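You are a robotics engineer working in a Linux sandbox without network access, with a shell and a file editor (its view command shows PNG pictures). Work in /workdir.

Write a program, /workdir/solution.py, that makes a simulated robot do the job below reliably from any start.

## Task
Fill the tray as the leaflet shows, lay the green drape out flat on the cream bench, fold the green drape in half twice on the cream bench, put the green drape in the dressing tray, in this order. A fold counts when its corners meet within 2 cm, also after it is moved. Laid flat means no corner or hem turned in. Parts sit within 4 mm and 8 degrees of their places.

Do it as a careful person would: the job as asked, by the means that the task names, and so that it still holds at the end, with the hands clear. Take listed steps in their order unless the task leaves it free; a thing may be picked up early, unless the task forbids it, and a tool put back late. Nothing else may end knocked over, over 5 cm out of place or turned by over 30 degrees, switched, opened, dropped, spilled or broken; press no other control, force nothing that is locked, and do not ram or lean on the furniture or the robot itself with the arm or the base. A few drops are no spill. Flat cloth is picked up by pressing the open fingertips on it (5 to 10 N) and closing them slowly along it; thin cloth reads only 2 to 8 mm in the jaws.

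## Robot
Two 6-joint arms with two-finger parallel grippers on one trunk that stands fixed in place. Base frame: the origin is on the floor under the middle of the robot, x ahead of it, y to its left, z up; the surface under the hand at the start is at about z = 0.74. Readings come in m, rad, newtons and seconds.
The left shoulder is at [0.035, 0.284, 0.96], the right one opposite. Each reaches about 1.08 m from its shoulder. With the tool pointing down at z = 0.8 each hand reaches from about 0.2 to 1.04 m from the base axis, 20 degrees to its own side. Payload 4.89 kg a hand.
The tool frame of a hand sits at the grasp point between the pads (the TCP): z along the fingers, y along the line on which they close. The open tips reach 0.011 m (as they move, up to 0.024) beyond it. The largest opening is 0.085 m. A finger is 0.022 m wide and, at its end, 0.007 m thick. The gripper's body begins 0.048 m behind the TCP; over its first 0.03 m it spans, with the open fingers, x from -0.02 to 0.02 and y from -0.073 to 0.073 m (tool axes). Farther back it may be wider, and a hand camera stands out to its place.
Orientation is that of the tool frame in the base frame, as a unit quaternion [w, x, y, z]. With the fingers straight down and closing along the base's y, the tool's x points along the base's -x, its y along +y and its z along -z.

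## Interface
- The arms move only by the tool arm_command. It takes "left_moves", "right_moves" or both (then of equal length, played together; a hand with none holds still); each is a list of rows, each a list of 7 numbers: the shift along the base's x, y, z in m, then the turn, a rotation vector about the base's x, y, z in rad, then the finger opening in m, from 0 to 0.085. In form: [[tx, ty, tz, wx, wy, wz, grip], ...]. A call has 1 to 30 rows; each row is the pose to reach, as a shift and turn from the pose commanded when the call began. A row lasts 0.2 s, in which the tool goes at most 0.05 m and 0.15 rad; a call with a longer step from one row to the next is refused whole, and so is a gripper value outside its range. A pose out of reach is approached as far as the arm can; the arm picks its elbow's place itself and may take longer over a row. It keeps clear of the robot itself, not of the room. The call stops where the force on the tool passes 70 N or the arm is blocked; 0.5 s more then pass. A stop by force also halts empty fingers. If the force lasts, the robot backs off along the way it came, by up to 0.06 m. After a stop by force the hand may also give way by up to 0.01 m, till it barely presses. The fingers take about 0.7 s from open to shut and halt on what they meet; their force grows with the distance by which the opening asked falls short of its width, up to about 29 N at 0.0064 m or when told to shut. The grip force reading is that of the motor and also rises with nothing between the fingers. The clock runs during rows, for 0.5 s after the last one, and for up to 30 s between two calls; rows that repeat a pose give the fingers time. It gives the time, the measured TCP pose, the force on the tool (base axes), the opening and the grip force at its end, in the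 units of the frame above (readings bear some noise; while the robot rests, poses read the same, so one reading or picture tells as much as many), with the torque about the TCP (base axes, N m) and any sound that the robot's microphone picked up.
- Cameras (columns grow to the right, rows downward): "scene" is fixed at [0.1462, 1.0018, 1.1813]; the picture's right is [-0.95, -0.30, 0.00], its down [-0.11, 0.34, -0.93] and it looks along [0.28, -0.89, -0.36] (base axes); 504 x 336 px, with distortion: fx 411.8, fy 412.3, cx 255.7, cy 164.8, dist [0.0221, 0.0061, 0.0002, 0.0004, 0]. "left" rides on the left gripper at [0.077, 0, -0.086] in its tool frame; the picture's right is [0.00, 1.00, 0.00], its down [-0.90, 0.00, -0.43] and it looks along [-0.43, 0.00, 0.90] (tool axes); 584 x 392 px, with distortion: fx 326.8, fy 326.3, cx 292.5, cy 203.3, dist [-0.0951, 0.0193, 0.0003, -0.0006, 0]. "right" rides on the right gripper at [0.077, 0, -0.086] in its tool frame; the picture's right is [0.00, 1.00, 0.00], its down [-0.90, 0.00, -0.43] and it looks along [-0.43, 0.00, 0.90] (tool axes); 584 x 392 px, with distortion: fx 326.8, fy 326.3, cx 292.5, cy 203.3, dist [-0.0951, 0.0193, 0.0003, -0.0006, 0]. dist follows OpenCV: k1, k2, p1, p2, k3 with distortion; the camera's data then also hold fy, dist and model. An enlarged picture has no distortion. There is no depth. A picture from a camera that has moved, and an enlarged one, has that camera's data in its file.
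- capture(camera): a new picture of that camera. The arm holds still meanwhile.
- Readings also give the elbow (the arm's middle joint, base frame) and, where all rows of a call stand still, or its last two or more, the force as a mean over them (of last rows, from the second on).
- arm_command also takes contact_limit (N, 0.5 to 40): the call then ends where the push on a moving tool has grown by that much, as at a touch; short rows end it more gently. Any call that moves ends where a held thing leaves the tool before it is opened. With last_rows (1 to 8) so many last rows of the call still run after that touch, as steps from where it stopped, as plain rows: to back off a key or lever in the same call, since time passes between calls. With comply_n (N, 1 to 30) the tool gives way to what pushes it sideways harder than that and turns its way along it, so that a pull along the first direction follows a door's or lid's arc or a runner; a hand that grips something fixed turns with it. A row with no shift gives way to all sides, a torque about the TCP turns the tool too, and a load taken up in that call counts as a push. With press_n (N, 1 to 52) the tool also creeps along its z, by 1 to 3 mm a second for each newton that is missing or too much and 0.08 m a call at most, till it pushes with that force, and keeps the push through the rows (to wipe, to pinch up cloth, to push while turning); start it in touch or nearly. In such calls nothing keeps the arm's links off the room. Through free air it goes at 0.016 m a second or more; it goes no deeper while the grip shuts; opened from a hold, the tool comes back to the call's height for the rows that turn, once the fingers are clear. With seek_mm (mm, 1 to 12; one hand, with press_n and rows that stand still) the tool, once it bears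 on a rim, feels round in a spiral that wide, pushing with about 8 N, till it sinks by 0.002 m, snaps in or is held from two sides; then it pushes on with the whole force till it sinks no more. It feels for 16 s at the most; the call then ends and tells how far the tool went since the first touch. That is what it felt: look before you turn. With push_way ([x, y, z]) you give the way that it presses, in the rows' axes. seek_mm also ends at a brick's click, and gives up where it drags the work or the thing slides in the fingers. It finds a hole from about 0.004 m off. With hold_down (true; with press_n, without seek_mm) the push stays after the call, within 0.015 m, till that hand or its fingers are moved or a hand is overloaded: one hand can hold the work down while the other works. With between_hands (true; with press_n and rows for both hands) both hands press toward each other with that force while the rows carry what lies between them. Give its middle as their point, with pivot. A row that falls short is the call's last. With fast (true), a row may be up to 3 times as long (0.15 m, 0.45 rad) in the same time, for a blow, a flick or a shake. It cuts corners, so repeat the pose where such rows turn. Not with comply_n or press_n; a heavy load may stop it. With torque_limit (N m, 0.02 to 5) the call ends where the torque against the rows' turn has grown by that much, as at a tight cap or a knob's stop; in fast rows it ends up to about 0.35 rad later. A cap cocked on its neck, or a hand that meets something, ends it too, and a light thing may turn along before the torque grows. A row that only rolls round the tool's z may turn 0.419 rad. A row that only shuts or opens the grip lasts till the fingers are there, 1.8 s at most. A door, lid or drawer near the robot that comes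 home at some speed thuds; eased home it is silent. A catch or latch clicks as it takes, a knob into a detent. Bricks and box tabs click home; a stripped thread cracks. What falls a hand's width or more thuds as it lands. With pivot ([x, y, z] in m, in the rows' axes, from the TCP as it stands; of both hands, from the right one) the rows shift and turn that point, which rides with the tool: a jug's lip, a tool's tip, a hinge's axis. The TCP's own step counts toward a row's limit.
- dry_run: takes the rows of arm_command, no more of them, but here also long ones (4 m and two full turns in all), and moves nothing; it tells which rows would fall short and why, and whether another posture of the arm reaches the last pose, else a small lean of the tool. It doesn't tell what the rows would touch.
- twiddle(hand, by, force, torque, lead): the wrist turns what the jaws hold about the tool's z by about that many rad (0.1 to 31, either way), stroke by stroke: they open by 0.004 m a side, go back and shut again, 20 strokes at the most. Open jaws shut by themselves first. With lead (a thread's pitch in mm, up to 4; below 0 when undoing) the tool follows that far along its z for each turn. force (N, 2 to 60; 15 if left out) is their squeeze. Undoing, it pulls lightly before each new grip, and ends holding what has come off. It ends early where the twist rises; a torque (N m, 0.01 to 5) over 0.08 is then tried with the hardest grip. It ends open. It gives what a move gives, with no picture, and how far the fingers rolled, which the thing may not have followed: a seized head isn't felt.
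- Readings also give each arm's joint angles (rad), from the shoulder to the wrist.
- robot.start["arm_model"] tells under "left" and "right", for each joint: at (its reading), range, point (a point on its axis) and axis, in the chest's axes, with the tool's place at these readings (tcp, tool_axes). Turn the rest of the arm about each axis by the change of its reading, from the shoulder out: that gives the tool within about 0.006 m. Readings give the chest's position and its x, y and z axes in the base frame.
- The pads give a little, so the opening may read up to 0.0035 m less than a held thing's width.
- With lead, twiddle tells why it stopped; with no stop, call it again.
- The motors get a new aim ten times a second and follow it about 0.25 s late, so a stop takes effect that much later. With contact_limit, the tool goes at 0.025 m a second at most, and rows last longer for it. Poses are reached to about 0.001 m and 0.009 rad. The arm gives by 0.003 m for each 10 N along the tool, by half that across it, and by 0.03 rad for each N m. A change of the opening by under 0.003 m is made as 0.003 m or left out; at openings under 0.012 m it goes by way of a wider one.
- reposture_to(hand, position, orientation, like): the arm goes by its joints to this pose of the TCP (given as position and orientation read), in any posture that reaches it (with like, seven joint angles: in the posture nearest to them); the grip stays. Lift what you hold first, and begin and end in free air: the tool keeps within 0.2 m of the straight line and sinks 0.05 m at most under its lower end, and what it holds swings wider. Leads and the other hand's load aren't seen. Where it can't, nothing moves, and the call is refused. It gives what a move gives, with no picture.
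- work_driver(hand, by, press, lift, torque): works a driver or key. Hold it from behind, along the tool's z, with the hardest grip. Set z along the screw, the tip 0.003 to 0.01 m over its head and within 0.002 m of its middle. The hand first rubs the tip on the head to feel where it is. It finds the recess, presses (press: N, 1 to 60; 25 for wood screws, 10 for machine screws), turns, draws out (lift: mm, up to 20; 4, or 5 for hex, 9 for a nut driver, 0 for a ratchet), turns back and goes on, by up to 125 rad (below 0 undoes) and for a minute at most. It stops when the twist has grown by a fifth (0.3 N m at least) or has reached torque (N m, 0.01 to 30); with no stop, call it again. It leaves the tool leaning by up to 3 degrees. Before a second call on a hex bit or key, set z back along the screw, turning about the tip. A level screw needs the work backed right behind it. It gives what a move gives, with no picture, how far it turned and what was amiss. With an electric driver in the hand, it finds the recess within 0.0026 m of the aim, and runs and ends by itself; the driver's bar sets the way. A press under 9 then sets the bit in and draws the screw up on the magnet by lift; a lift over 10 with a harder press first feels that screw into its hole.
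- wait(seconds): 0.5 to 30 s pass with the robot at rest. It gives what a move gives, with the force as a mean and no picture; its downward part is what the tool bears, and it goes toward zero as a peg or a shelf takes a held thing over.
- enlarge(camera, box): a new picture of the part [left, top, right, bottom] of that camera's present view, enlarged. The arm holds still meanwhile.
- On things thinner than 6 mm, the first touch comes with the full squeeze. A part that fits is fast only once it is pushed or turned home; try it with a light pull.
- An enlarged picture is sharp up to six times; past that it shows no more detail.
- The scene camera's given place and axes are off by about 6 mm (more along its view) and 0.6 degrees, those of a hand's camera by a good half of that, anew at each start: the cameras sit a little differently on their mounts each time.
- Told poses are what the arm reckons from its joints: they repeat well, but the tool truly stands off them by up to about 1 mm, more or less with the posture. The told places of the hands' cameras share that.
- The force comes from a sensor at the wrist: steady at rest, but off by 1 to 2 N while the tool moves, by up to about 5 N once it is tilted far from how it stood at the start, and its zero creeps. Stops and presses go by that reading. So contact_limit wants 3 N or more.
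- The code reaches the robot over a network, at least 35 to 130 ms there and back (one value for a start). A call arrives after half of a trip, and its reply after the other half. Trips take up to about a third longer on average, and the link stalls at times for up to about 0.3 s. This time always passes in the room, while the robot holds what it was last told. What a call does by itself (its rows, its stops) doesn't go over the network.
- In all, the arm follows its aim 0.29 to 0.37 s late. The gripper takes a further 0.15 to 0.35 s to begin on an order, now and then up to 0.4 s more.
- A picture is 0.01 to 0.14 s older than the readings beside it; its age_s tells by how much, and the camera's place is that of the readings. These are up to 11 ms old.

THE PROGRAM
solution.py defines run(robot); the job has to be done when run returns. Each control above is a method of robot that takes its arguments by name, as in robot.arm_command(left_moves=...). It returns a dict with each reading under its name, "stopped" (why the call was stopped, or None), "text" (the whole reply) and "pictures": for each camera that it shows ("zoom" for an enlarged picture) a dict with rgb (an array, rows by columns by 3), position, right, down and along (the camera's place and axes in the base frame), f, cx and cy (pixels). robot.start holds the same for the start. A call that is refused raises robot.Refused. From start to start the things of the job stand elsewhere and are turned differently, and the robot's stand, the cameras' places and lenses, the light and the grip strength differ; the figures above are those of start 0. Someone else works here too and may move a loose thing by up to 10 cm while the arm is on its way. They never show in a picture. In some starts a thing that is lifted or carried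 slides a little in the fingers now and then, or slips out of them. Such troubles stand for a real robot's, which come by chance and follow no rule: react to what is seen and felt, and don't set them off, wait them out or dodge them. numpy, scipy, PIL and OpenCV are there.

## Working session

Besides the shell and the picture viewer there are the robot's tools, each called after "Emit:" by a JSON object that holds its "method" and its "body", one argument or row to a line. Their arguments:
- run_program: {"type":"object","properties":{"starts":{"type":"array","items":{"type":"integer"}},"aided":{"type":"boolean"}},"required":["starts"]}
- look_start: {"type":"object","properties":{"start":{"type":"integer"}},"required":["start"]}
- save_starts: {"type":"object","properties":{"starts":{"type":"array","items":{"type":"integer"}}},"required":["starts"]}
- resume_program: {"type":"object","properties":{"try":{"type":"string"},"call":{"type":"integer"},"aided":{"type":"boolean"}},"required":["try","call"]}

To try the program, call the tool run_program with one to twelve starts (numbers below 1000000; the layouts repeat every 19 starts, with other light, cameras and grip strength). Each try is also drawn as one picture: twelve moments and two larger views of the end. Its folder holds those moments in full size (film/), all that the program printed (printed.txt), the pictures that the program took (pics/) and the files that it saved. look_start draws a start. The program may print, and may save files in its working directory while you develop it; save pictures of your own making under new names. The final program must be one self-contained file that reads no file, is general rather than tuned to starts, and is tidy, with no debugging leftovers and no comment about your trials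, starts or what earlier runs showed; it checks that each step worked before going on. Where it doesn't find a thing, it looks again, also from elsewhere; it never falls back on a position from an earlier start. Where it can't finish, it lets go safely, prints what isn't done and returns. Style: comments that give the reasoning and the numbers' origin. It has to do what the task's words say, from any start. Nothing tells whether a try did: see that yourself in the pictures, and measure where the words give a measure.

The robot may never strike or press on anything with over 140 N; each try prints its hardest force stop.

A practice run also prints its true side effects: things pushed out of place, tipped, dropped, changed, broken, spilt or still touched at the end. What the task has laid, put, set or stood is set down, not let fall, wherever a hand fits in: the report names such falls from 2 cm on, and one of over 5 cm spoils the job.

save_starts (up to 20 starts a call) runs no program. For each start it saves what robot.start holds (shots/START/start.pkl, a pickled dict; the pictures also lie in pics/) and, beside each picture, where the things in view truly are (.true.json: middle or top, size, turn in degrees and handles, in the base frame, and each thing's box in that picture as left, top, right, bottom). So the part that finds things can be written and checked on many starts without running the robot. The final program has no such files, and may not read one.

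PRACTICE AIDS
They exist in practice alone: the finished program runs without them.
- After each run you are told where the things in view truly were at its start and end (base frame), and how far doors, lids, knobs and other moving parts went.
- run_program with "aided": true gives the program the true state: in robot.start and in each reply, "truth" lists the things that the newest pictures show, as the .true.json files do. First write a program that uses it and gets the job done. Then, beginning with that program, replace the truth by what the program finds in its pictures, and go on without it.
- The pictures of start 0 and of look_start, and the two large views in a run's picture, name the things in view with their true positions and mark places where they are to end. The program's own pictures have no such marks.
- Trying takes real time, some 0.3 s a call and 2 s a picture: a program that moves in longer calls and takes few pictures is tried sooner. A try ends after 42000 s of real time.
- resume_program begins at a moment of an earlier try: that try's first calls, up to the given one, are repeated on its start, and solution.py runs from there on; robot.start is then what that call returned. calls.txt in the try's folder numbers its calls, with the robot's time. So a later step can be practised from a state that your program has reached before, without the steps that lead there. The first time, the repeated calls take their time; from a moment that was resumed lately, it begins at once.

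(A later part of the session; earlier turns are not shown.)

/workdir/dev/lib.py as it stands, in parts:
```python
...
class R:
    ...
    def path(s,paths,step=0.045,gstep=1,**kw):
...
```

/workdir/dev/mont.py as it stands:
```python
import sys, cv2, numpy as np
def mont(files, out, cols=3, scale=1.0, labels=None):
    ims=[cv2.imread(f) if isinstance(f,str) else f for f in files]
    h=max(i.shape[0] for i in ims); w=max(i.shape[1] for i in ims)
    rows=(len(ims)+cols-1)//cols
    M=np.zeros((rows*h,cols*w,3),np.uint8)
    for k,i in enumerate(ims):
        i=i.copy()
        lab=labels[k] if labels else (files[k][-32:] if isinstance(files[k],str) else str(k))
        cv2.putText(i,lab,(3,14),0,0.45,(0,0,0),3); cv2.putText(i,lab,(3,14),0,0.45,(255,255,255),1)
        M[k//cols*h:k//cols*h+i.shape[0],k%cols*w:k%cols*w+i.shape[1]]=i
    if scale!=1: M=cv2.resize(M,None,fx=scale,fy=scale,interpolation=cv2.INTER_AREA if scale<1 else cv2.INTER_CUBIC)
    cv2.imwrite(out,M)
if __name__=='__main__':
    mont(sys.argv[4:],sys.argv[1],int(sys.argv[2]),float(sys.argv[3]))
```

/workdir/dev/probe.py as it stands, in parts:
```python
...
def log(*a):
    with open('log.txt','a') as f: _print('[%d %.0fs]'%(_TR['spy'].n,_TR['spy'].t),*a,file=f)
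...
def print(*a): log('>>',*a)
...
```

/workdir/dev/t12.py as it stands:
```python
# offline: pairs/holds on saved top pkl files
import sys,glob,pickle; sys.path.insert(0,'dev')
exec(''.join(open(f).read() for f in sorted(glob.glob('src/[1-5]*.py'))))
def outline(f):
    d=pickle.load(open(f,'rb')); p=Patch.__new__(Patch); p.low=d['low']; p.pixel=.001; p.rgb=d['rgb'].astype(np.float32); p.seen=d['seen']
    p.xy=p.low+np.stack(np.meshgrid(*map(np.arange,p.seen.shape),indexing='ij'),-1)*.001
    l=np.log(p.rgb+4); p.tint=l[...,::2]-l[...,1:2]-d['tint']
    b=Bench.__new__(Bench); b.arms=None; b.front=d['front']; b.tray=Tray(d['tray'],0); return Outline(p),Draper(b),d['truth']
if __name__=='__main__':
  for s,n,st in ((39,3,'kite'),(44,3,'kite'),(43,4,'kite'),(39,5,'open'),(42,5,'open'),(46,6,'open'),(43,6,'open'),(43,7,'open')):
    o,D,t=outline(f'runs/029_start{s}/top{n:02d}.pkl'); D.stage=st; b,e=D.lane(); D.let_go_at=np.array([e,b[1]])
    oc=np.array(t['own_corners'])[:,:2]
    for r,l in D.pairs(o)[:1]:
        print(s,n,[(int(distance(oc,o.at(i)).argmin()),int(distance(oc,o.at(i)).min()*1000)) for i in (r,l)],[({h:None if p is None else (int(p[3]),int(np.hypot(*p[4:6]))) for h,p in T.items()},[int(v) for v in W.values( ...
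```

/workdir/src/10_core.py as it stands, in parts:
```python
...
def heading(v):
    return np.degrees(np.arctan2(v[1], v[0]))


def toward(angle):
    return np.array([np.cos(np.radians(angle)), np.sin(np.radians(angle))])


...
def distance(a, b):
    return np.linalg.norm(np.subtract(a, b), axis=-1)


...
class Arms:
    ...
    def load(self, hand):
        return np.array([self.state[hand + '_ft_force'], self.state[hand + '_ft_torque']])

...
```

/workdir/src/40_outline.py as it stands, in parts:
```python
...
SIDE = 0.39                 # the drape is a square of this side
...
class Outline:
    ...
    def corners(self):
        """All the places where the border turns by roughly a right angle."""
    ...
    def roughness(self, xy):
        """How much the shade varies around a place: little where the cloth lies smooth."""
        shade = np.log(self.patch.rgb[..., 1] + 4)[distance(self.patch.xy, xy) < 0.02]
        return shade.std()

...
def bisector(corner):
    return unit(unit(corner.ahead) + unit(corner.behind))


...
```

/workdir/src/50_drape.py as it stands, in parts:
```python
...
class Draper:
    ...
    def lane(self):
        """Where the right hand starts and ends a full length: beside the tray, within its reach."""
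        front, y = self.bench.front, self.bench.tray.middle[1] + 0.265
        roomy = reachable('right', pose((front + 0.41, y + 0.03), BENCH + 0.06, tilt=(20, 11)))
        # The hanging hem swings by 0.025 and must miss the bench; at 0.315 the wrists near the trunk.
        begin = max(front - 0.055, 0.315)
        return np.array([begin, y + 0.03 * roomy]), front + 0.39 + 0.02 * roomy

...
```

```bash
cd /workdir && python3 dev/mont.py out/m.png 5 1 runs/067_start89/top0*.png
```

```text
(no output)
```

View /workdir/out/m.png

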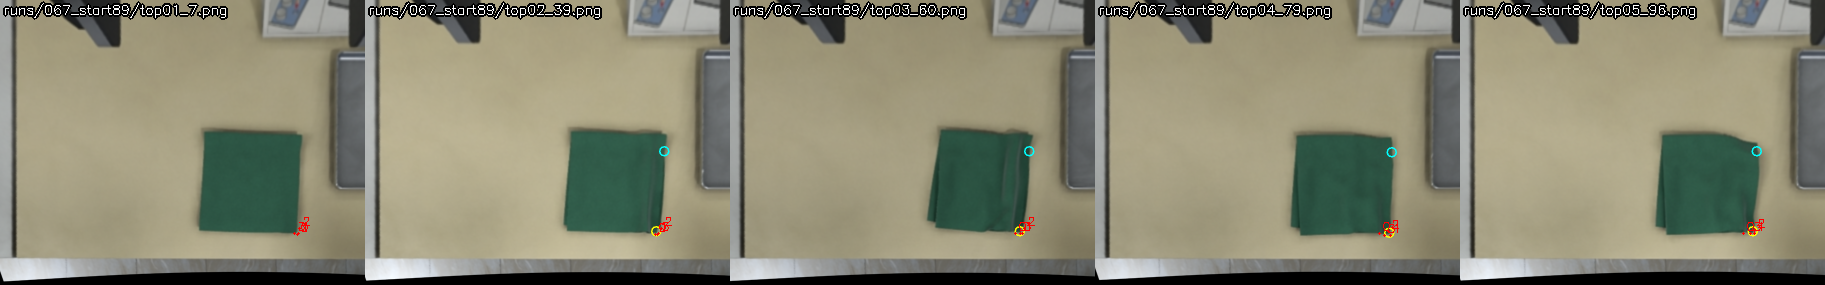

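```bash
cd /workdir && cat dev/rounds.py; python3 dev/rounds.py '066*' | cut -c1-900
```

```text
# rounds.py glob [from]: compact per-round summary
import sys,glob,re
frm=int(sys.argv[2]) if len(sys.argv)>2 else 0
for d in sorted([d for p in sys.argv[1].split(',') for d in glob.glob(f'/workdir/runs/{p}')],key=lambda d:int(d.split('start')[1])):
    out=d.split('start')[1]+':'
    for l in open(d+'/log.txt'):
        m=re.search(r"VIEW (\d+) (\w+) area ([\d.]+) sides (\[.*?\]) flaw (\d+(?: shear [-\d.]+)?)(?:.*dist', (\[.*?\]))?",l)
        if m:
            n,st,a,sd,fl,ds=m.groups(); a=float(a)
            if int(n)<max(frm,2): continue
            if st in('halved','quartered','packed') or a>.93:
                ds=eval(ds) if ds else []
                out+=f"\n   {n} {st[:4]} {a:.2f} {sd.replace(' ','')} f{fl.replace(' shear ',' s')} d{str(ds[:2] if st=='halved' else ds[-1:] if st!='open' else ds[:4]).replace(' ','')}"
            else: out+=f" | {n}{st[0]} {a:.2f}"
        elif re.search(r'\] pinch',l): out+=' p'+','.join(re.findall(r"': \(([\d.-]+)",l))
        elif '>>' in l: out+=' >'+l.split('>>')[1].strip().replace('Trying again: ','')[:34]
        elif 'SHORT' in l: out+=' SHORT'
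        elif 'Error' in l: out+=' '+l.strip()[:80]
        elif 'END' in l: out+=' '+l.split('] ')[1].strip()
    print(out)
148: >the load slipped out of the finger >the iodine vial is not to be seen >the iodine vial is not to be seen >the iodine vial is not to be seen >the iodine vial is not to be seen >the iodine vial is not to be seen >the iodine vial is not to be seen >the iodine vial is not to be seen | 2h 0.24 p2.2 | 3k 0.44 p2.5,10.1 | 4o 0.67 p6.8,2.5 | 5o 0.91 p2.5,6.5
   6 open 0.98 [390,372,389,390] f9 s-2.3 d[377,385,391,395] p2.9,2.9
   7 halv 0.49 [193,382,191,393] f8 s-4.2 d[4,15] p6.8 p6.1 p6.1,4.7
   8 quar 0.25 [197,189,198,199] f7 s4.8 d[20] p8.6,4.0
   9 pack 0.26 [201,195,199,201] f9 s-1.4 d[23] >Not done: the iodine vial is not i END t 745.8 real 3976
149: >the load slipped out of the finger | 2h 0.24 p2.1 | 3k 0.46 p2.3,2.3 | 4o 0.61 p2.3,2.3
   5 open 0.99 [388,376,395,392] f9 s2.7 d[380,391,393,396] p2.3,2.3
   6 halv 0.50 [195,386,195,394] f6 s-0.1 d[5,7] p4.0 p4.0 >a move was refused: the controller | 7k 0.22 p3.6,5.3 >the fingers did not take the cloth | 8k 0.21 p12.0,7.6 >the fingers did not take the cloth | 9k 0.20 p2.1,4.0 | 10o 0.42 p2.7,4.0 | 11o 0.45 p1.3 >the fingers did not take the cloth | 12h 0.45 p2.3 | 13k 0.31 p1.7,3.6 >the load slipped out of the finger | 14h 0.14 p7.6 | 15k 0.15 p1.3 >the fingers did not take the cloth | 16h 0.16 p2.7 | 17k 0.26 p2.3,2.3 | 18o 0.68 p10.1,2.3
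   19 open 0.96 [391,372,377,391] f18 s-12.9 d[359,361,379,382] p6.7,2.3 | 20o 0.93 p2.3,2.3
   21 open 0.96 [387,356,394,397] f16 s-18.6 d[361,366,378,382] p2.7,2.7
   22 open 0.96 [392,363,385,395] f18 s25.9 d[348,378,381,384] p2.7,3.2
   23 open 0.99 [388,378,394,390] f9 s-4.7 d[372,380,388,392] p2.3,2.3
   24 halv 0.50 [195,385,194,395] f9 s0.8 d[7,11] p3.6 p3.2 >the fingers did not take the cloth
   25 halv 0.46 [194,343,199,387] f22 s-0.7 d[7,12] p2.3 | 26k 0.44 p2.7,2.3 | 27o 0.37 p2.1 >Not done: the drape does not lie f END t 1442.6 real 8254
150: >the load slipped out of the finger | 2h 0.24 p1.6 >the fingers did not take the cloth | 3h 0.24 p5.1 | 4k 0.33 p0.0,2.3 >the fingers did not take the cloth | 5k 0.33 p2.3,2.7 | 6o 0.75 p3.1,3.1 | 7o 0.83 p2.3,2.7
   8 open 0.98 [392,371,386,392] f7 s3.5 d[381,390,391,396] p2.3,2.3
   9 halv 0.50 [197,385,189,393] f8 s-1.8 d[4,7] p4.3 p4.3 p4.3,4.7
   10 quar 0.25 [196,188,198,203] f9 s3.8 d[14] p4.7,3.5 >the fingers did not take the cloth
   11 quar 0.25 [190,185,198,205] f9 s0.3 d[14] p4.7,6.6
   12 pack 0.26 [200,193,196,202] f7 s0.9 d[16] >The tray is filled and holds the f END t 654.7 real 3939
151: >the load slipped out of the finger | 2h 0.29 p1.5 >the fingers did not take the cloth | 3h 0.29 p3.2 | 4k 0.39 p2.0,2.7 | 5o 0.71 p2.7,3.2
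   6 open 0.98 [389,376,385,392] f7 s3.9 d[380,386,389,398] p3.5,2.7
   7 halv 0.50 [197,386,195,397] f9 s-0.0 d[6,8] p3.5 p3.5 p3.5,4.0
   8 quar 0.25 [196,191,198,199] f3 s0.8 d[18] p8.5,4.0
   9 pack 0.27 [215,194,197,205] f17 s-1.9 d[23] p4.0 | 10k 0.33 p2.5,2.5 | 11o 0.33 p2.5 | 12k 0.48 p10.5,2.5 >the fingers did not take the cloth | 13k 0.47 p3.2,2.7 | 14o 0.61 p2.7,2.5 | 15o 0.90 p2.5,2.5
   16 open 0.98 [391,372,392,393] f7 s0.3 d[379,389,390,394] p3.2,2.7
   17 halv 0.48 [191,383,182,396] f14 s-3.2 d[9,11] p2.5 | 18k 0.31 p3.5,3.2 >the fingers did not take the cloth | 19k 0.29 p7.3,4.5 >the fingers did not take the cloth | 20k 0.29 p6.0,3.5 | 21o 0.30 p2.5 | 22k 0.41 p3.5,2.5 >the fingers did not take the cloth | 23k 0.40 p3.2,3.2 >the arm was stopped: stopped in ro | 24o 0.47 p5.5,6.7
   25 open 0.96 [387,362,394,395] f20 s15.9 d[336,384,389,392] p4.0,5.3
   26 open 0.98 [388,372,390,392] f8 s-5.4 d[380,389,390,396] p2.7,2.7 >Not done: the drape does not lie f END t 1431.8 real 7930
152: | 2h 0.23 p0.0 >the fingers did not take the cloth | 3h 0.23 p1.7 >the load slipped out of the finger | 4h 0.21 p2.0 | 5k 0.49 p2.5,2.5 | 6o 0.82 p3.1,2.5
   7 open 0.97 [389,359,399,399] f20 s9.0 d[344,372,388,398] p2.5,2.5
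   8 open 1.00 [396,379,389,394] f8 s-1.6 d[376,388,392,394] p2.5,2.5
   9 halv 0.51 [199,389,193,394] f8 s-3.6 d[7,7] p4.8 p4.5 p4.5,4.8
   10 quar 0.26 [198,192,201,202] f8 s5.7 d[12] p8.1,7.3
   11 pack 0.26 [196,193,199,198] f4 s-0.2 d[13] >The tray is filled and holds the f END t 560.8 real 3325
153: >the load slipped out of the finger | 2h 0.29 p2.4 | 3k 0.34 p3.2,2.4 | 4o 0.47 p2.4,2.4
   5 open 0.98 [392,375,390,390] f9 s2.5 d[382,385,387,396] p2.4,3.2
   6 halv 0.50 [192,390,195,392] f10 s-4.3 d[10,11] p1.6 >the fingers did not take the cloth | 7h 0.50 p3.2 | 8k 0.28 p2.0,2.8 | 9o 0.28 p1.6 >the fingers did not take the cloth | 10h 0.28 p2.4 | 11k 0.34 p2.0,2.4 | 12o 0.36 p2.0 | 13k 0.40 p4.8,2.0 >the fingers did not take the cloth | 14k 0.38 p2.8,2.4 >the arm was stopped: stopped in ro | 15o 0.41 p2.8,3.2 | 16o 0.42 p2.4 | 17k 0.28 p4.0,3.6 >the fingers did not take the cloth | 18k 0.27 p6.0,2.4 >the fingers did not take the cloth | 19k 0.27 p2.8,2.8 | 20o 0.41 p1.6 >the fingers did not take the cloth | 21h 0.42 p6.8 | 22k 0.33 p3.2,2.4 | 23o 0.32 p3.2 | 24k 0.30 p2.8,2.4 | 25o 0.31 p3.6 | 26k 0.30 p3.6,2.8 >the fingers did not take the cloth >Not done: the drape does not lie f END t 1317.2 real 7790
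154: | 2h 0.23 p2.0 | 3k 0.42 p2.4,10.0 | 4o 0.62 p6.8,2.7 | 5o 0.93 p2.7,0.0 >the fingers did not take the cloth | 6o 0.92 p6.8,4.1
   7 open 0.94 [389,362,380,388] f27 s19.4 d[318,349,389,390] p2.7,2.4
   8 open 0.97 [385,375,391,388] f9 s7.6 d[383,389,390,394] p2.4,3.2
   9 open 0.97 [386,374,391,388] f7 s-1.4 d[384,389,391,395] p2.4,2.4
   10 halv 0.49 [194,382,189,389] f7 s-0.7 d[5,6] p3.6 p3.6 p3.6,4.4
   11 quar 0.25 [194,188,196,197] f6 s3.0 d[10] p8.3,12.8
   12 pack 0.27 [224,200,212,211] f31 s7.1 d[130] p2.0 | 13k 0.21 p2.0,4.4 | 14o 0.36 p2.4 | 15k 0.39 p2.4,3.6 | 16o 0.90 p2.7,2.4 | 17o 0.90 p2.7,2.7
   18 open 0.94 [384,363,382,385] f10 s9.2 d[375,377,393,394] p3.2,3.2
   19 open 0.96 [386,372,388,385] f7 s1.5 d[384,389,390,391] p2.7,2.4
   20 halv 0.48 [192,380,188,388] f8 s-0.8 d[2,10] p3.6 p3.6 p3.6,4.4
   21 quar 0.25 [196,188,196,196] f6 s2.7 d[14] p7.1,7.7
   22 pack 0.26 [203,194,200,201] f5 s0.6 d[18] >The tray is filled and holds the f END t 1272.5 real 7428
155: >the load slipped out of the finger | 2h 0.23 p3.5 | 3k 0.38 p2.4,5.9 | 4o 0.70 p2.4,5.9
   5 open 0.96 [385,363,393,396] f16 s-10.7 d[328,386,391,398] p2.7,2.7 | 6o 0.88 p0.0,2.7 >the fingers did not take the cloth | 7o 0.86 p3.2,4.9 | 8o 0.89 p3.5,2.7 | 9o 0.90 p2.7,0.0 >the fingers did not take the cloth | 10o 0.89 p2.4,2.4
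   11 open 0.98 [390,369,393,394] f15 s13.6 d[365,390,390,393] p2.4,2.7
   12 open 0.98 [388,373,390,392] f7 s-1.3 d[380,387,388,395] p2.7,2.7
   13 halv 0.50 [191,384,195,396] f8 s-1.0 d[7,14] p4.3 p4.3 p4.3,3.5
   14 quar 0.25 [202,190,197,195] f11 s0.1 d[22] p4.3 | 15k 0.32 p0.0,2.7 >the fingers did not take the cloth | 16k 0.32 p2.4,3.2 | 17o 0.40 p3.5,2.4 | 18o 0.76 p2.4,2.7
   19 open 0.99 [390,380,392,388] f8 s-1.4 d[386,389,389,391] p4.9,2.4
   20 halv 0.50 [194,385,193,395] f9 s-0.9 d[4,12] p2.4 | 21k 0.32 p4.1,10.0 >the fingers did not take the cloth | 22k 0.32 p2.7,11.1 >the arm was stopped: stopped in ro | 23o 0.45 p2.4,2.7 | 24o 0.39 p2.7 | 25k 0.27 p4.9,3.5 >the fingers did not take the cloth | 26k 0.27 p5.9,4.1 >the fingers did not take the cloth >Not done: the drape does not lie f END t 1317.4 real 7632
156: >the fingers missed the second gall >the load slipped out of the finger | 2h 0.26 p2.0 | 3k 0.49 p2.0,2.3 | 4o 0.47 p2.6,2.6
   5 open 0.99 [394,366,397,399] f21 s15.4 d[349,375,392,398] p2.3,2.6
   6 open 1.00 [393,378,395,396] f14 s-14.5 d[373,382,389,393] p2.3,2.3
   7 open 0.99 [390,368,397,397] f9 s5.8 d[372,385,390,395] p4.3,3.6
   8 open 1.01 [394,378,395,396] f7 s-0.8 d[381,390,391,397] p2.3,2.3
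   9 halv 0.51 [197,391,193,395] f7 s-3.2 d[3,6] p4.0 p3.6 p3.6,4.3
   10 quar 0.26 [199,193,199,199] f5 s3.8 d[11] p7.9,6.9
   11 pack 0.26 [201,194,200,202] f6 s1.9 d[10] >The tray is filled and holds the f END t 746.9 real 4179
157: >the load slipped out of the finger | 2h 0.24 p1.9 | 3k 0.45 p1.9,2.4 | 4o 0.63 p2.4,1.9 | 5o 0.82 p2.4 | 6k 0.37 p3.6,2.9 >the fingers did not take the cloth | 7k 0.36 p4.3,3.2 >the fingers did not take the cloth | 8k 0.34 p4.0,4.0 | 9o 0.32 p2.4 | 10k 0.35 p1.9,2.4 | 11o 0.31 p1.9 >the load slipped out of the finger | 12h 0.19 p3.2 | 13k 0.44 p1.9,3.2 | 14o 0.59 p2.9,2.4 | 15o 0.73 p2.4,2.4 | 16o 0.71 p6.5,3.6 | 17o 0.92 p1.9,2.4
   18 open 0.97 [392,370,377,392] f10 s-1.9 d[378,383,390,393] p2.9,0.0 >the fingers did not take the cloth
   19 open 0.96 [382,378,383,381] f8 s-4.8 d[375,385,390,390] p2.4,6.0
   20 halv 0.50 [190,387,195,399] f11 s-1.2 d[16,16] p2.4 | 21k 0.31 p4.0,2.9 >the fingers did not take the cloth | 22k 0.31 p8.4,6.7 >the fingers did not take the cloth | 23k 0.31 p4.3,2.4 | 24o 0.40 p2.4 | 25k 0.45 p2.9,2.9 | 26o 0.33 p1.9 | 27k 0.34 p1.9,2.4 >Not done: the drape does not lie f END t 1366.5 real 7877
158: >the load slipped out of the finger >the load slipped out of the finger | 2h 0.22 p2.4 | 3k 0.40 p2.0,3.3 | 4o 0.78 p8.8,2.9
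   5 open 0.94 [388,346,388,394] f14 s17.0 d[359,364,390,398] p0.0,2.4 >the fingers did not take the cloth
   6 open 0.94 [371,362,388,392] f12 s4.7 d[364,376,376,393] p3.5,2.9
   7 open 0.96 [389,368,385,389] f6 s-3.2 d[382,386,391,396] p2.9,2.9
   8 halv 0.49 [193,382,190,390] f7 s-2.8 d[4,6] p4.0 p4.0 p4.0,4.0
   9 quar 0.25 [195,186,197,194] f4 s4.2 d[13] p11.2,6.4
   10 pack 0.26 [199,194,201,198] f3 s2.8 d[9] >The tray is filled and holds the f END t 667.5 real 3809
159: | 2h 0.25 p2.4 | 3k 0.48 p2.9,2.4 | 4o 0.68 p6.0,2.4 >the load slipped out of the finger | 5h 0.17 p4.3 | 6k 0.24 p2.4,4.0 | 7o 0.29 p7.9 | 8k 0.28 p1.6,3.6 >the fingers did not take the cloth | 9k 0.29 p4.0,2.9 >the fingers did not take the cloth | 10k 0.29 p1.9,4.0 | 11o 0.61 p4.0,2.4 | 12o 0.81 p3.6,4.8
   13 open 0.97 [384,374,391,390] f13 s1.5 d[378,382,386,393] p2.4,2.4
   14 open 0.97 [383,374,390,390] f11 s10.7 d[376,385,388,393] p2.4,2.4
   15 open 0.97 [384,369,391,389] f9 s-1.6 d[380,383,390,390] p3.2,2.9
   16 halv 0.49 [197,387,187,388] f9 s3.1 d[2,20] p4.3 p4.0 p4.0,5.3
   17 quar 0.24 [190,190,194,194] f8 s2.5 d[98] p12.0,7.2
   18 pack 0.26 [202,195,198,200] f5 s0.1 d[23] >Not done: the first gallipot is no END t 982.9 real 5918
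```

```bash
cd /workdir && python3 dev/mont.py out/m.png 5 1 $(ls runs/066_start153/top*.png | sed -n 6,25p); grep -h "clearance" runs/066_start153/log.txt runs/066_start155/log.txt runs/066_start157/log.txt | tr '\n' ' '
```

```text
[131 206s] clearance 124.3 112.0 [233 410s] clearance 117.6 182.0 [303 534s] clearance 60.0 90.0 [356 630s] clearance 64.5 20.0 [460 826s] clearance 117.6 124.0 [585 1044s] clearance 52.2 81.0 [643 1149s] clearance 1.6 73.0 [697 1253s] clearance 60.0 56.0 [127 209s] clearance 21.3 13.0 [390 789s] clearance 137.8 126.0 [516 1042s] clearance 1.6 37.0 [606 1213s] clearance 176.4 183.0 [128 208s] clearance 21.3 11.0 [197 358s] clearance 56.9 37.0 [295 536s] clearance 157.9 160.0 [366 659s] clearance 104.5 104.0 [541 1011s] clearance 130.6 126.0 [641 1190s] clearance -35.3 40.0 [691 1293s] clearance 158.4 167.0 
```

View /workdir/out/m.png

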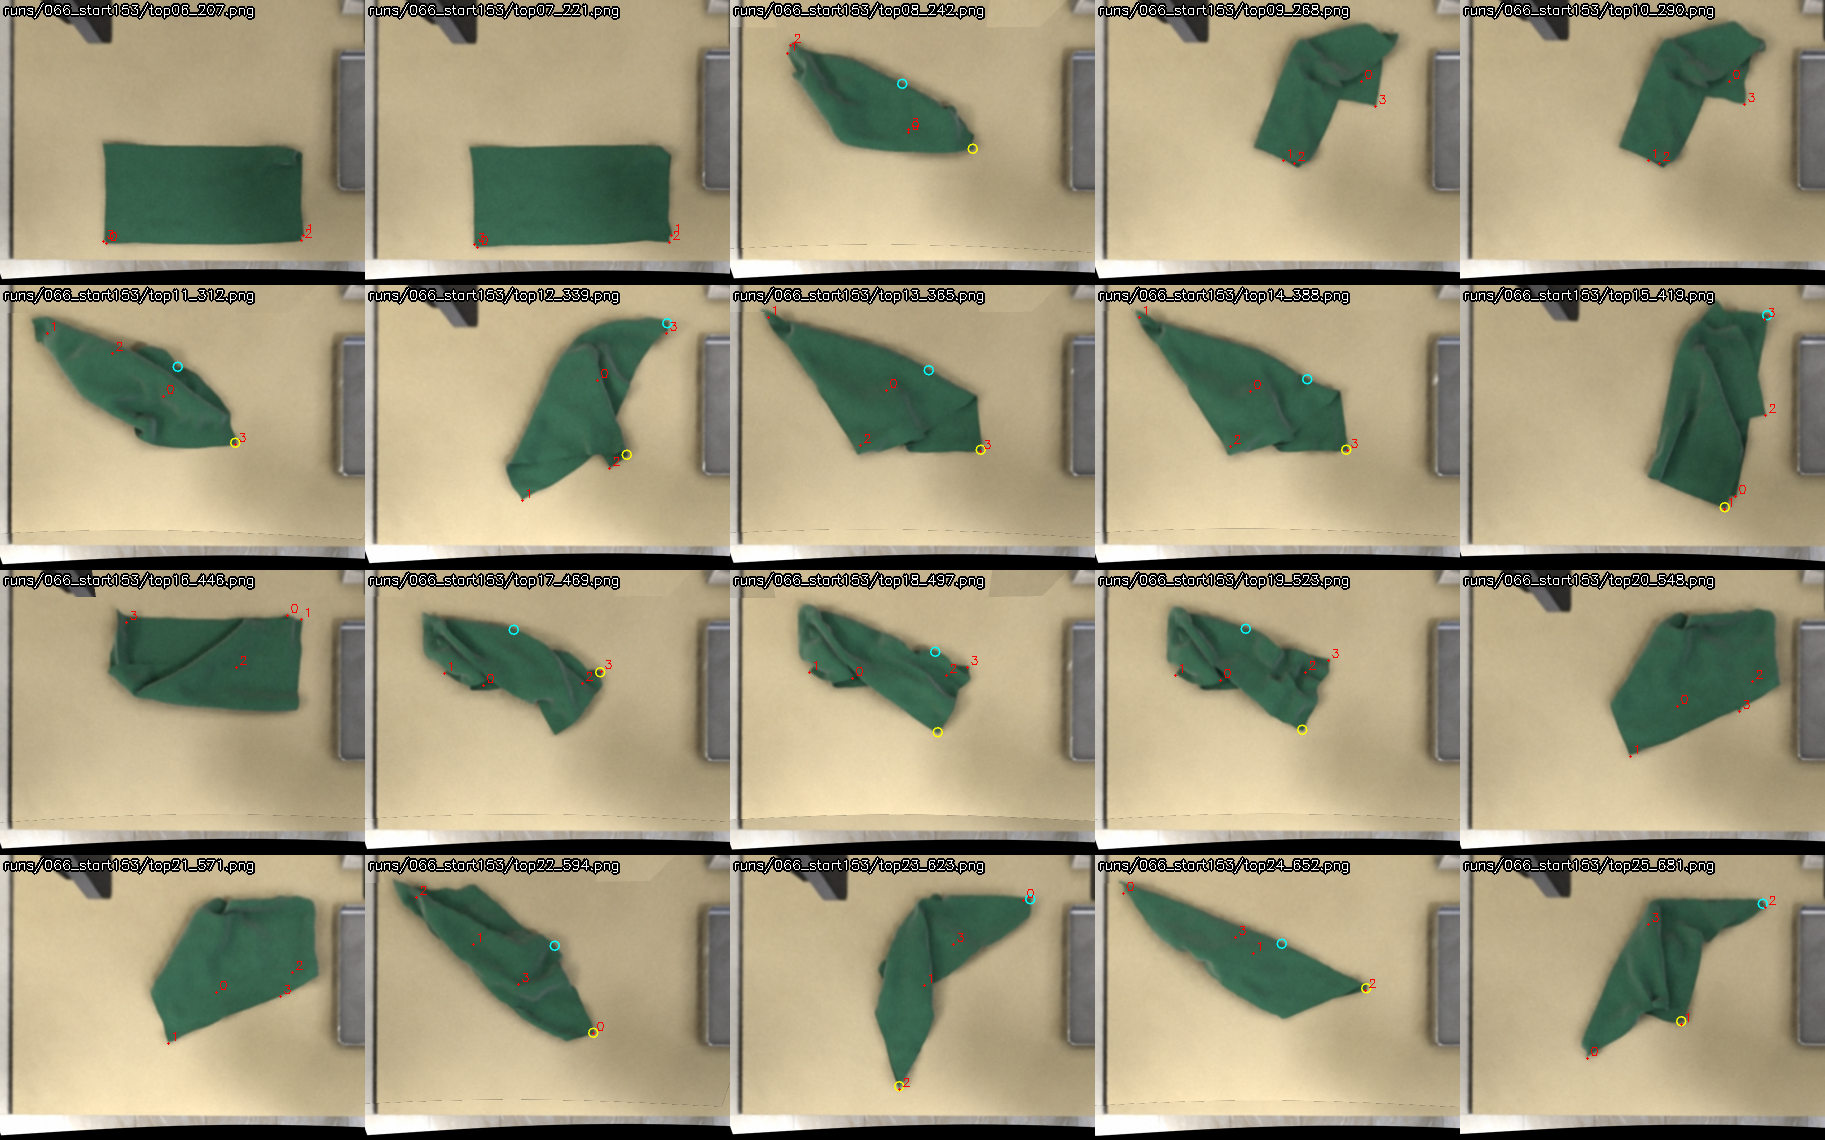

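```bash
cd /workdir && cat > dev/t34.py <<'EOF'
# dataset of outline corners with truth
exec(open('dev/t12.py').read().rsplit("if __name__",1)[0])
import re,os
from multiprocessing import Pool
def one(a):
    f,stage,prev=a
    try: o,D,t=outline(f)
    except Exception as e: return None
    if not t: return None
    oc=np.array(t['own_corners']); b,e=D.lane(); lg=np.array([e,b[1]])
    C=[]
    for c in o.corners():
        d=distance(oc[:,:2],c.xy); k=d.argmin()
        C.append(dict(i=c.index,xy=c.xy,angle=c.angle,blunt=c.blunt,ahead=c.ahead,behind=c.behind,rough=o.roughness(c.xy+.03*bisector(c)),k=k,d=d[k],d2=np.sort(d)[1]))
    return dict(f=f,stage=stage,prev=prev,area=o.area/SIDE**2,oc=oc,lg=lg,C=C,pts=o.points,front=D.bench.front,tray=D.bench.tray.middle)
jobs=[]
for d in sorted(glob.glob('runs/0*')):
    if not os.path.exists(d+'/log.txt') or not os.path.exists(d+'/top03.pkl') or int(d[5:8])<30: continue
    prev=None
    for l in open(d+'/log.txt'):
        m=re.search(r'VIEW (\d+) (\w+)',l)
        if m and os.path.exists(f'{d}/top{int(m[1]):02d}.pkl'): jobs.append((f'{d}/top{int(m[1]):02d}.pkl',m[2],prev)); prev=m[2]
with Pool(8) as p: R=[r for r in p.map(one,jobs) if r]
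pickle.dump(R,open('out/corners.pkl','wb')); print(len(jobs),len(R))
EOF
nproc; time python3 dev/t34.py
```

```text
2
1014 1014
real	1m21.584s
user	2m8.393s
sys	0m23.456s
```

```bash
cd /workdir && cat > dev/t35.py <<'EOF'
exec(open('dev/t12.py').read().rsplit("if __name__",1)[0])
R=pickle.load(open('out/corners.pkl','rb'))
from collections import Counter
print(Counter((r['stage'],r['prev']) for r in R))
# after a kite hold: where are true corners relative to the released point
S=[r for r in R if r['stage']=='open' and r['prev']=='kite']
n=Counter()
for r in S:
    known=r['lg']+.033*toward(-45); d=distance(r['oc'][:,:2],known); k=d.argmin(); ktrue=d[k]<.05 and np.sort(d)[1]>.06
    C=[c for c in r['C'] if distance(c['xy'],known)>.08]
    adj=[c for c in C if c['d']<.012 and (c['k']-k)%2==1]
    n[(bool(ktrue),bool(adj),r['area']<.4,r['area']<.5)]+=1
    if r['area']<.5 and ktrue: print(r['f'][5:],round(r['area'],2),[('A' if c in adj else 'D' if c['d']<.012 else '-',int(1000*distance(c['xy'],known)),int(heading(known-c['xy'])),int(c['angle']),round(1000*c['blunt'],1),int(1000*min(np.linalg.norm(c['ahead']),np.linalg.norm(c['behind'])))) for c in C] if 0 else [('A' if any(c is a for a in adj) else 'D' if c['d']<.012 else '-',int(1000*distance(c['xy'],known)),int(heading(known-c['xy'])),int(c['angle']),int(1000*c['blunt']),int(1000*min(np.linalg.norm(c['ahead']),np.linalg.norm(c['behind'])))) for c in C])
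print(sorted(n.items()))
EOF
python3 dev/t35.py | cut -c1-230
```

```text
Counter({('open', 'open'): 328, ('open', 'kite'): 164, ('kite', 'heap'): 80, ('kite', 'open'): 70, ('heap', 'heap'): 67, ('kite', 'kite'): 58, ('heap', None): 54, ('halved', 'open'): 54, ('quartered', 'halved'): 35, ('packed', 'qu
031_start65/top04.pkl 0.34 [('-', 424, -30, 123, 1, 51), ('A', 220, -30, 91, 2, 23), ('D', 472, -36, 84, 2, 58)]
031_start66/top12.pkl 0.49 [('D', 431, -32, 68, 4, 14), ('A', 335, -12, 89, 2, 142)]
031_start68/top05.pkl 0.36 [('-', 281, -27, 110, 2, 37), ('-', 220, -30, 102, 2, 30), ('D', 430, -37, 84, 3, 104)]
031_start68/top08.pkl 0.4 [('-', 274, -17, 101, 4, 58), ('-', 81, -129, 81, 4, 16), ('D', 421, -36, 90, 0, 123)]
031_start68/top11.pkl 0.35 [('A', 307, -21, 87, 2, 39), ('-', 157, -93, 106, 2, 19), ('-', 340, -54, 89, 2, 17), ('D', 437, -37, 77, 3, 17)]
031_start69/top06.pkl 0.33 [('D', 361, -27, 42, 11, 50), ('A', 320, -28, 73, 3, 23), ('-', 383, -56, 104, 1, 111)]
031_start70/top05.pkl 0.49 [('A', 357, -13, 89, 1, 90), ('D', 444, -45, 56, 9, 15)]
031_start72/top11.pkl 0.43 [('D', 447, -40, 72, 2, 20), ('A', 369, -18, 90, 1, 119)]
031_start81/top04.pkl 0.48 [('A', 365, -9, 88, 2, 184), ('-', 132, -94, 100, 4, 34)]
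031_start82/top17.pkl 0.33 [('A', 368, -26, 85, 3, 85), ('-', 385, -44, 98, 2, 118)]
031_start83/top15.pkl 0.31 [('-', 245, -21, 109, 1, 72), ('D', 411, -31, 86, 2, 24)]
031_start83/top17.pkl 0.41 [('A', 370, -6, 87, 1, 72), ('-', 406, -34, 100, 1, 90)]
032_start100/top07.pkl 0.38 [('D', 365, -8, 79, 1, 23), ('-', 384, -44, 90, 2, 142)]
032_start100/top10.pkl 0.44 [('-', 121, -122, 87, 3, 95), ('-', 383, -42, 108, 2, 118), ('D', 407, -21, 42, 3, 20)]
032_start100/top15.pkl 0.29 [('-', 345, -55, 93, 1, 103), ('D', 387, -24, 92, 0, 21)]
032_start100/top18.pkl 0.3 [('A', 246, -35, 77, 0, 7), ('-', 143, -24, 109, 1, 41), ('-', 161, -91, 129, 1, 63), ('D', 388, -39, 85, 2, 34)]
032_start84/top10.pkl 0.48 [('D', 413, -23, 93, 1, 49), ('A', 345, -9, 87, 2, 61), ('-', 416, -42, 107, 1, 128)]
032_start87/top13.pkl 0.35 [('-', 388, -44, 89, 2, 112), ('D', 402, -17, 90, 2, 22)]
032_start87/top16.pkl 0.42 [('A', 338, -26, 86, 2, 41), ('D', 415, -35, 79, 3, 43)]
032_start89/top05.pkl 0.43 [('A', 349, -25, 80, 3, 27), ('-', 380, -50, 111, 1, 17), ('D', 437, -32, 72, 5, 106)]
032_start97/top04.pkl 0.48 [('A', 337, -16, 84, 3, 54), ('-', 102, -112, 100, 2, 6), ('D', 432, -39, 88, 0, 122)]
032_start97/top07.pkl 0.27 [('-', 339, -50, 91, 2, 29), ('D', 432, -35, 42, 4, 104)]
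032_start97/top11.pkl 0.23 [('-', 97, -104, 84, 4, 26), ('-', 323, -51, 96, 1, 57), ('D', 401, -23, 45, 5, 60)]
032_start97/top16.pkl 0.31 [('A', 167, -36, 102, 1, 19), ('-', 151, -95, 114, 2, 28), ('D', 482, -32, 42, 5, 165)]
032_start97/top22.pkl 0.45 [('A', 357, -17, 76, 2, 30), ('-', 410, -47, 105, 2, 142)]
051_start109/top06.pkl 0.44 [('A', 344, -21, 93, 3, 81), ('-', 418, -52, 111, 2, 30), ('D', 416, -36, 86, 2, 52)]
051_start109/top08.pkl 0.3 [('D', 423, -33, 79, 0, 34), ('-', 99, -118, 101, 2, 17)]
051_start109/top10.pkl 0.3 [('A', 245, -31, 120, 1, 23), ('-', 86, -116, 99, 1, 12), ('D', 419, -37, 42, 7, 114)]
051_start109/top12.pkl 0.32 [('D', 429, -29, 60, 7, 16)]
051_start109/top14.pkl 0.25 [('-', 364, -63, 96, 2, 51), ('-', 358, -42, 87, 4, 38)]
051_start109/top16.pkl 0.29 [('D', 363, -26, 44, 7, 147), ('-', 375, -63, 98, 2, 161)]
051_start109/top18.pkl 0.29 [('D', 370, -24, 47, 6, 167), ('-', 366, -62, 102, 3, 206)]
051_start109/top20.pkl 0.24 [('D', 379, -27, 46, 8, 100)]
051_start109/top22.pkl 0.33 [('D', 453, -30, 88, 1, 40)]
051_start111/top14.pkl 0.41 [('D', 328, -18, 90, 1, 33), ('-', 222, -92, 118, 1, 30), ('-', 395, -51, 88, 2, 166)]
051_start111/top19.pkl 0.34 [('D', 446, -34, 88, 1, 35), ('-', 463, -38, 103, 0, 33)]
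051_start111/top21.pkl 0.35 [('D', 460, -33, 72, 3, 47), ('-', 226, -95, 95, 1, 68)]
051_start112/top20.pkl 0.31 [('A', 177, -24, 88, 3, 31), ('D', 394, -33, 88, 1, 52)]
051_start113/top04.pkl 0.47 [('-', 339, -7, 94, 3, 21), ('D', 453, -37, 67, 6, 31)]
051_start113/top14.pkl 0.41 [('D', 410, -32, 77, 3, 19), ('A', 319, -20, 88, 1, 79), ('-', 394, -52, 96, 3, 76)]
051_start113/top28.pkl 0.32 [('A', 280, -19, 88, 3, 86), ('-', 321, -46, 72, 1, 10)]
051_start114/top17.pkl 0.31 [('A', 269, -31, 90, 2, 29), ('D', 442, -39, 82, 1, 16)]
051_start117/top04.pkl 0.37 [('D', 317, -21, 74, 3, 27), ('A', 273, -15, 88, 2, 61), ('-', 89, -122, 108, 1, 21), ('-', 369, -48, 103, 2, 142)]
051_start117/top06.pkl 0.34 [('A', 322, -60, 90, 1, 26), ('D', 465, -30, 57, 6, 97)]
051_start117/top08.pkl 0.45 [('-', 350, 3, 98, 1, 70), ('-', 389, -32, 107, 3, 26), ('A', 371, -8, 88, 1, 23)]
051_start119/top04.pkl 0.5 [('A', 329, -17, 92, 2, 27), ('-', 371, -63, 114, 1, 130), ('D', 438, -34, 86, 1, 124)]
051_start120/top12.pkl 0.3 [('D', 350, -32, 46, 4, 78), ('-', 209, -40, 105, 4, 27), ('-', 166, -41, 77, 4, 30), ('-', 382, -58, 111, 2, 134)]
051_start120/top22.pkl 0.31 [('A', 141, 29, 82, 3, 73), ('-', 111, -115, 79, 2, 27), ('D', 262, -41, 79, 2, 42), ('-', 237, -13, 106, 1, 53)]
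051_start121/top04.pkl 0.42 [('A', 272, -11, 83, 3, 61), ('-', 411, -42, 112, 1, 39), ('D', 409, -36, 91, 2, 35)]
051_start121/top18.pkl 0.34 [('A', 288, -25, 82, 2, 30), ('D', 459, -46, 56, 4, 21)]
051_start121/top22.pkl 0.29 [('-', 233, -31, 97, 3, 35), ('D', 440, -40, 94, 1, 23)]
051_start121/top24.pkl 0.43 [('-', 156, -103, 101, 3, 39), ('D', 395, -34, 89, 2, 117), ('A', 362, -10, 89, 3, 120)]
051_start123/top15.pkl 0.43 [('A', 365, -3, 96, 4, 58), ('-', 387, -37, 90, 2, 73), ('D', 382, -16, 104, 1, 16)]
051_start129/top08.pkl 0.42 [('A', 349, -20, 88, 2, 52), ('D', 459, -43, 88, 1, 41)]
051_start129/top11.pkl 0.38 [('A', 330, -18, 87, 3, 40), ('-', 100, -99, 109, 1, 22), ('-', 418, -43, 102, 2, 21), ('D', 415, -30, 83, 2, 74)]
051_start129/top13.pkl 0.35 [('A', 325, -27, 85, 3, 52), ('-', 107, -107, 100, 2, 15), ('D', 448, -42, 87, 0, 20)]
066_start149/top27.pkl 0.37 [('A', 283, -21, 92, 1, 46), ('D', 409, -28, 85, 2, 63)]
066_start151/top11.pkl 0.33 [('D', 402, -30, 90, 2, 90)]
066_start151/top21.pkl 0.3 [('A', 216, -41, 84, 2, 15), ('A', 182, -40, 97, 2, 20), ('-', 119, -117, 101, 2, 19), ('D', 430, -42, 86, 0, 20)]
066_start151/top24.pkl 0.47 [('A', 325, 0, 89, 1, 63), ('-', 111, -114, 104, 1, 29), ('-', 379, -36, 113, 0, 39), ('D', 392, -15, 88, 3, 63)]
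066_start153/top04.pkl 0.47 [('-', 410, -46, 85, 4, 46), ('-', 394, -39, 113, 2, 22), ('A', 388, -25, 89, 1, 80)]
066_start153/top12.pkl 0.36 [('A', 298, -21, 86, 2, 24), ('-', 265, -16, 109, 1, 35), ('D', 442, -39, 103, 0, 31)]
066_start153/top15.pkl 0.41 [('D', 366, -10, 88, 1, 24), ('A', 172, 3, 94, 2, 25), ('-', 102, -123, 75, 3, 26), ('-', 368, -36, 91, 2, 41)]
066_start153/top23.pkl 0.32 [('-', 333, -65, 106, 3, 23), ('D', 460, -34, 47, 5, 153)]
066_start153/top25.pkl 0.31 [('A', 291, -31, 105, 3, 24), ('D', 461, -47, 97, 0, 21)]
066_start155/top17.pkl 0.4 [('A', 360, -9, 88, 2, 129), ('-', 164, -90, 103, 4, 23), ('-', 365, -39, 92, 3, 65)]
066_start155/top23.pkl 0.45 [('D', 382, -7, 63, 1, 26), ('-', 304, -50, 114, 0, 48), ('-', 382, -37, 93, 1, 73)]
066_start156/top04.pkl 0.47 [('A', 369, -9, 91, 2, 38), ('-', 187, -89, 96, 2, 33), ('-', 396, -34, 93, 2, 45), ('D', 406, -17, 84, 1, 33)]
066_start157/top09.pkl 0.32 [('D', 452, -48, 54, 4, 6), ('-', 148, -105, 114, 2, 25)]
066_start157/top11.pkl 0.31 [('A', 299, -25, 90, 3, 108), ('-', 207, -89, 97, 5, 34), ('-', 346, -60, 112, 1, 30)]
066_start157/top26.pkl 0.33 [('-', 270, -28, 90, 3, 38), ('D', 480, -47, 46, 4, 161)]
066_start159/top07.pkl 0.29 [('A', 336, -3, 44, 8, 30), ('-', 143, -84, 92, 2, 27)]
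[((False, False, False, False), 3), ((False, False, False, True), 3), ((False, False, True, True), 9), ((False, True, False, False), 9), ((False, True, False, True), 3), ((False, True, True, True), 8), ((True, False, False, False)
```

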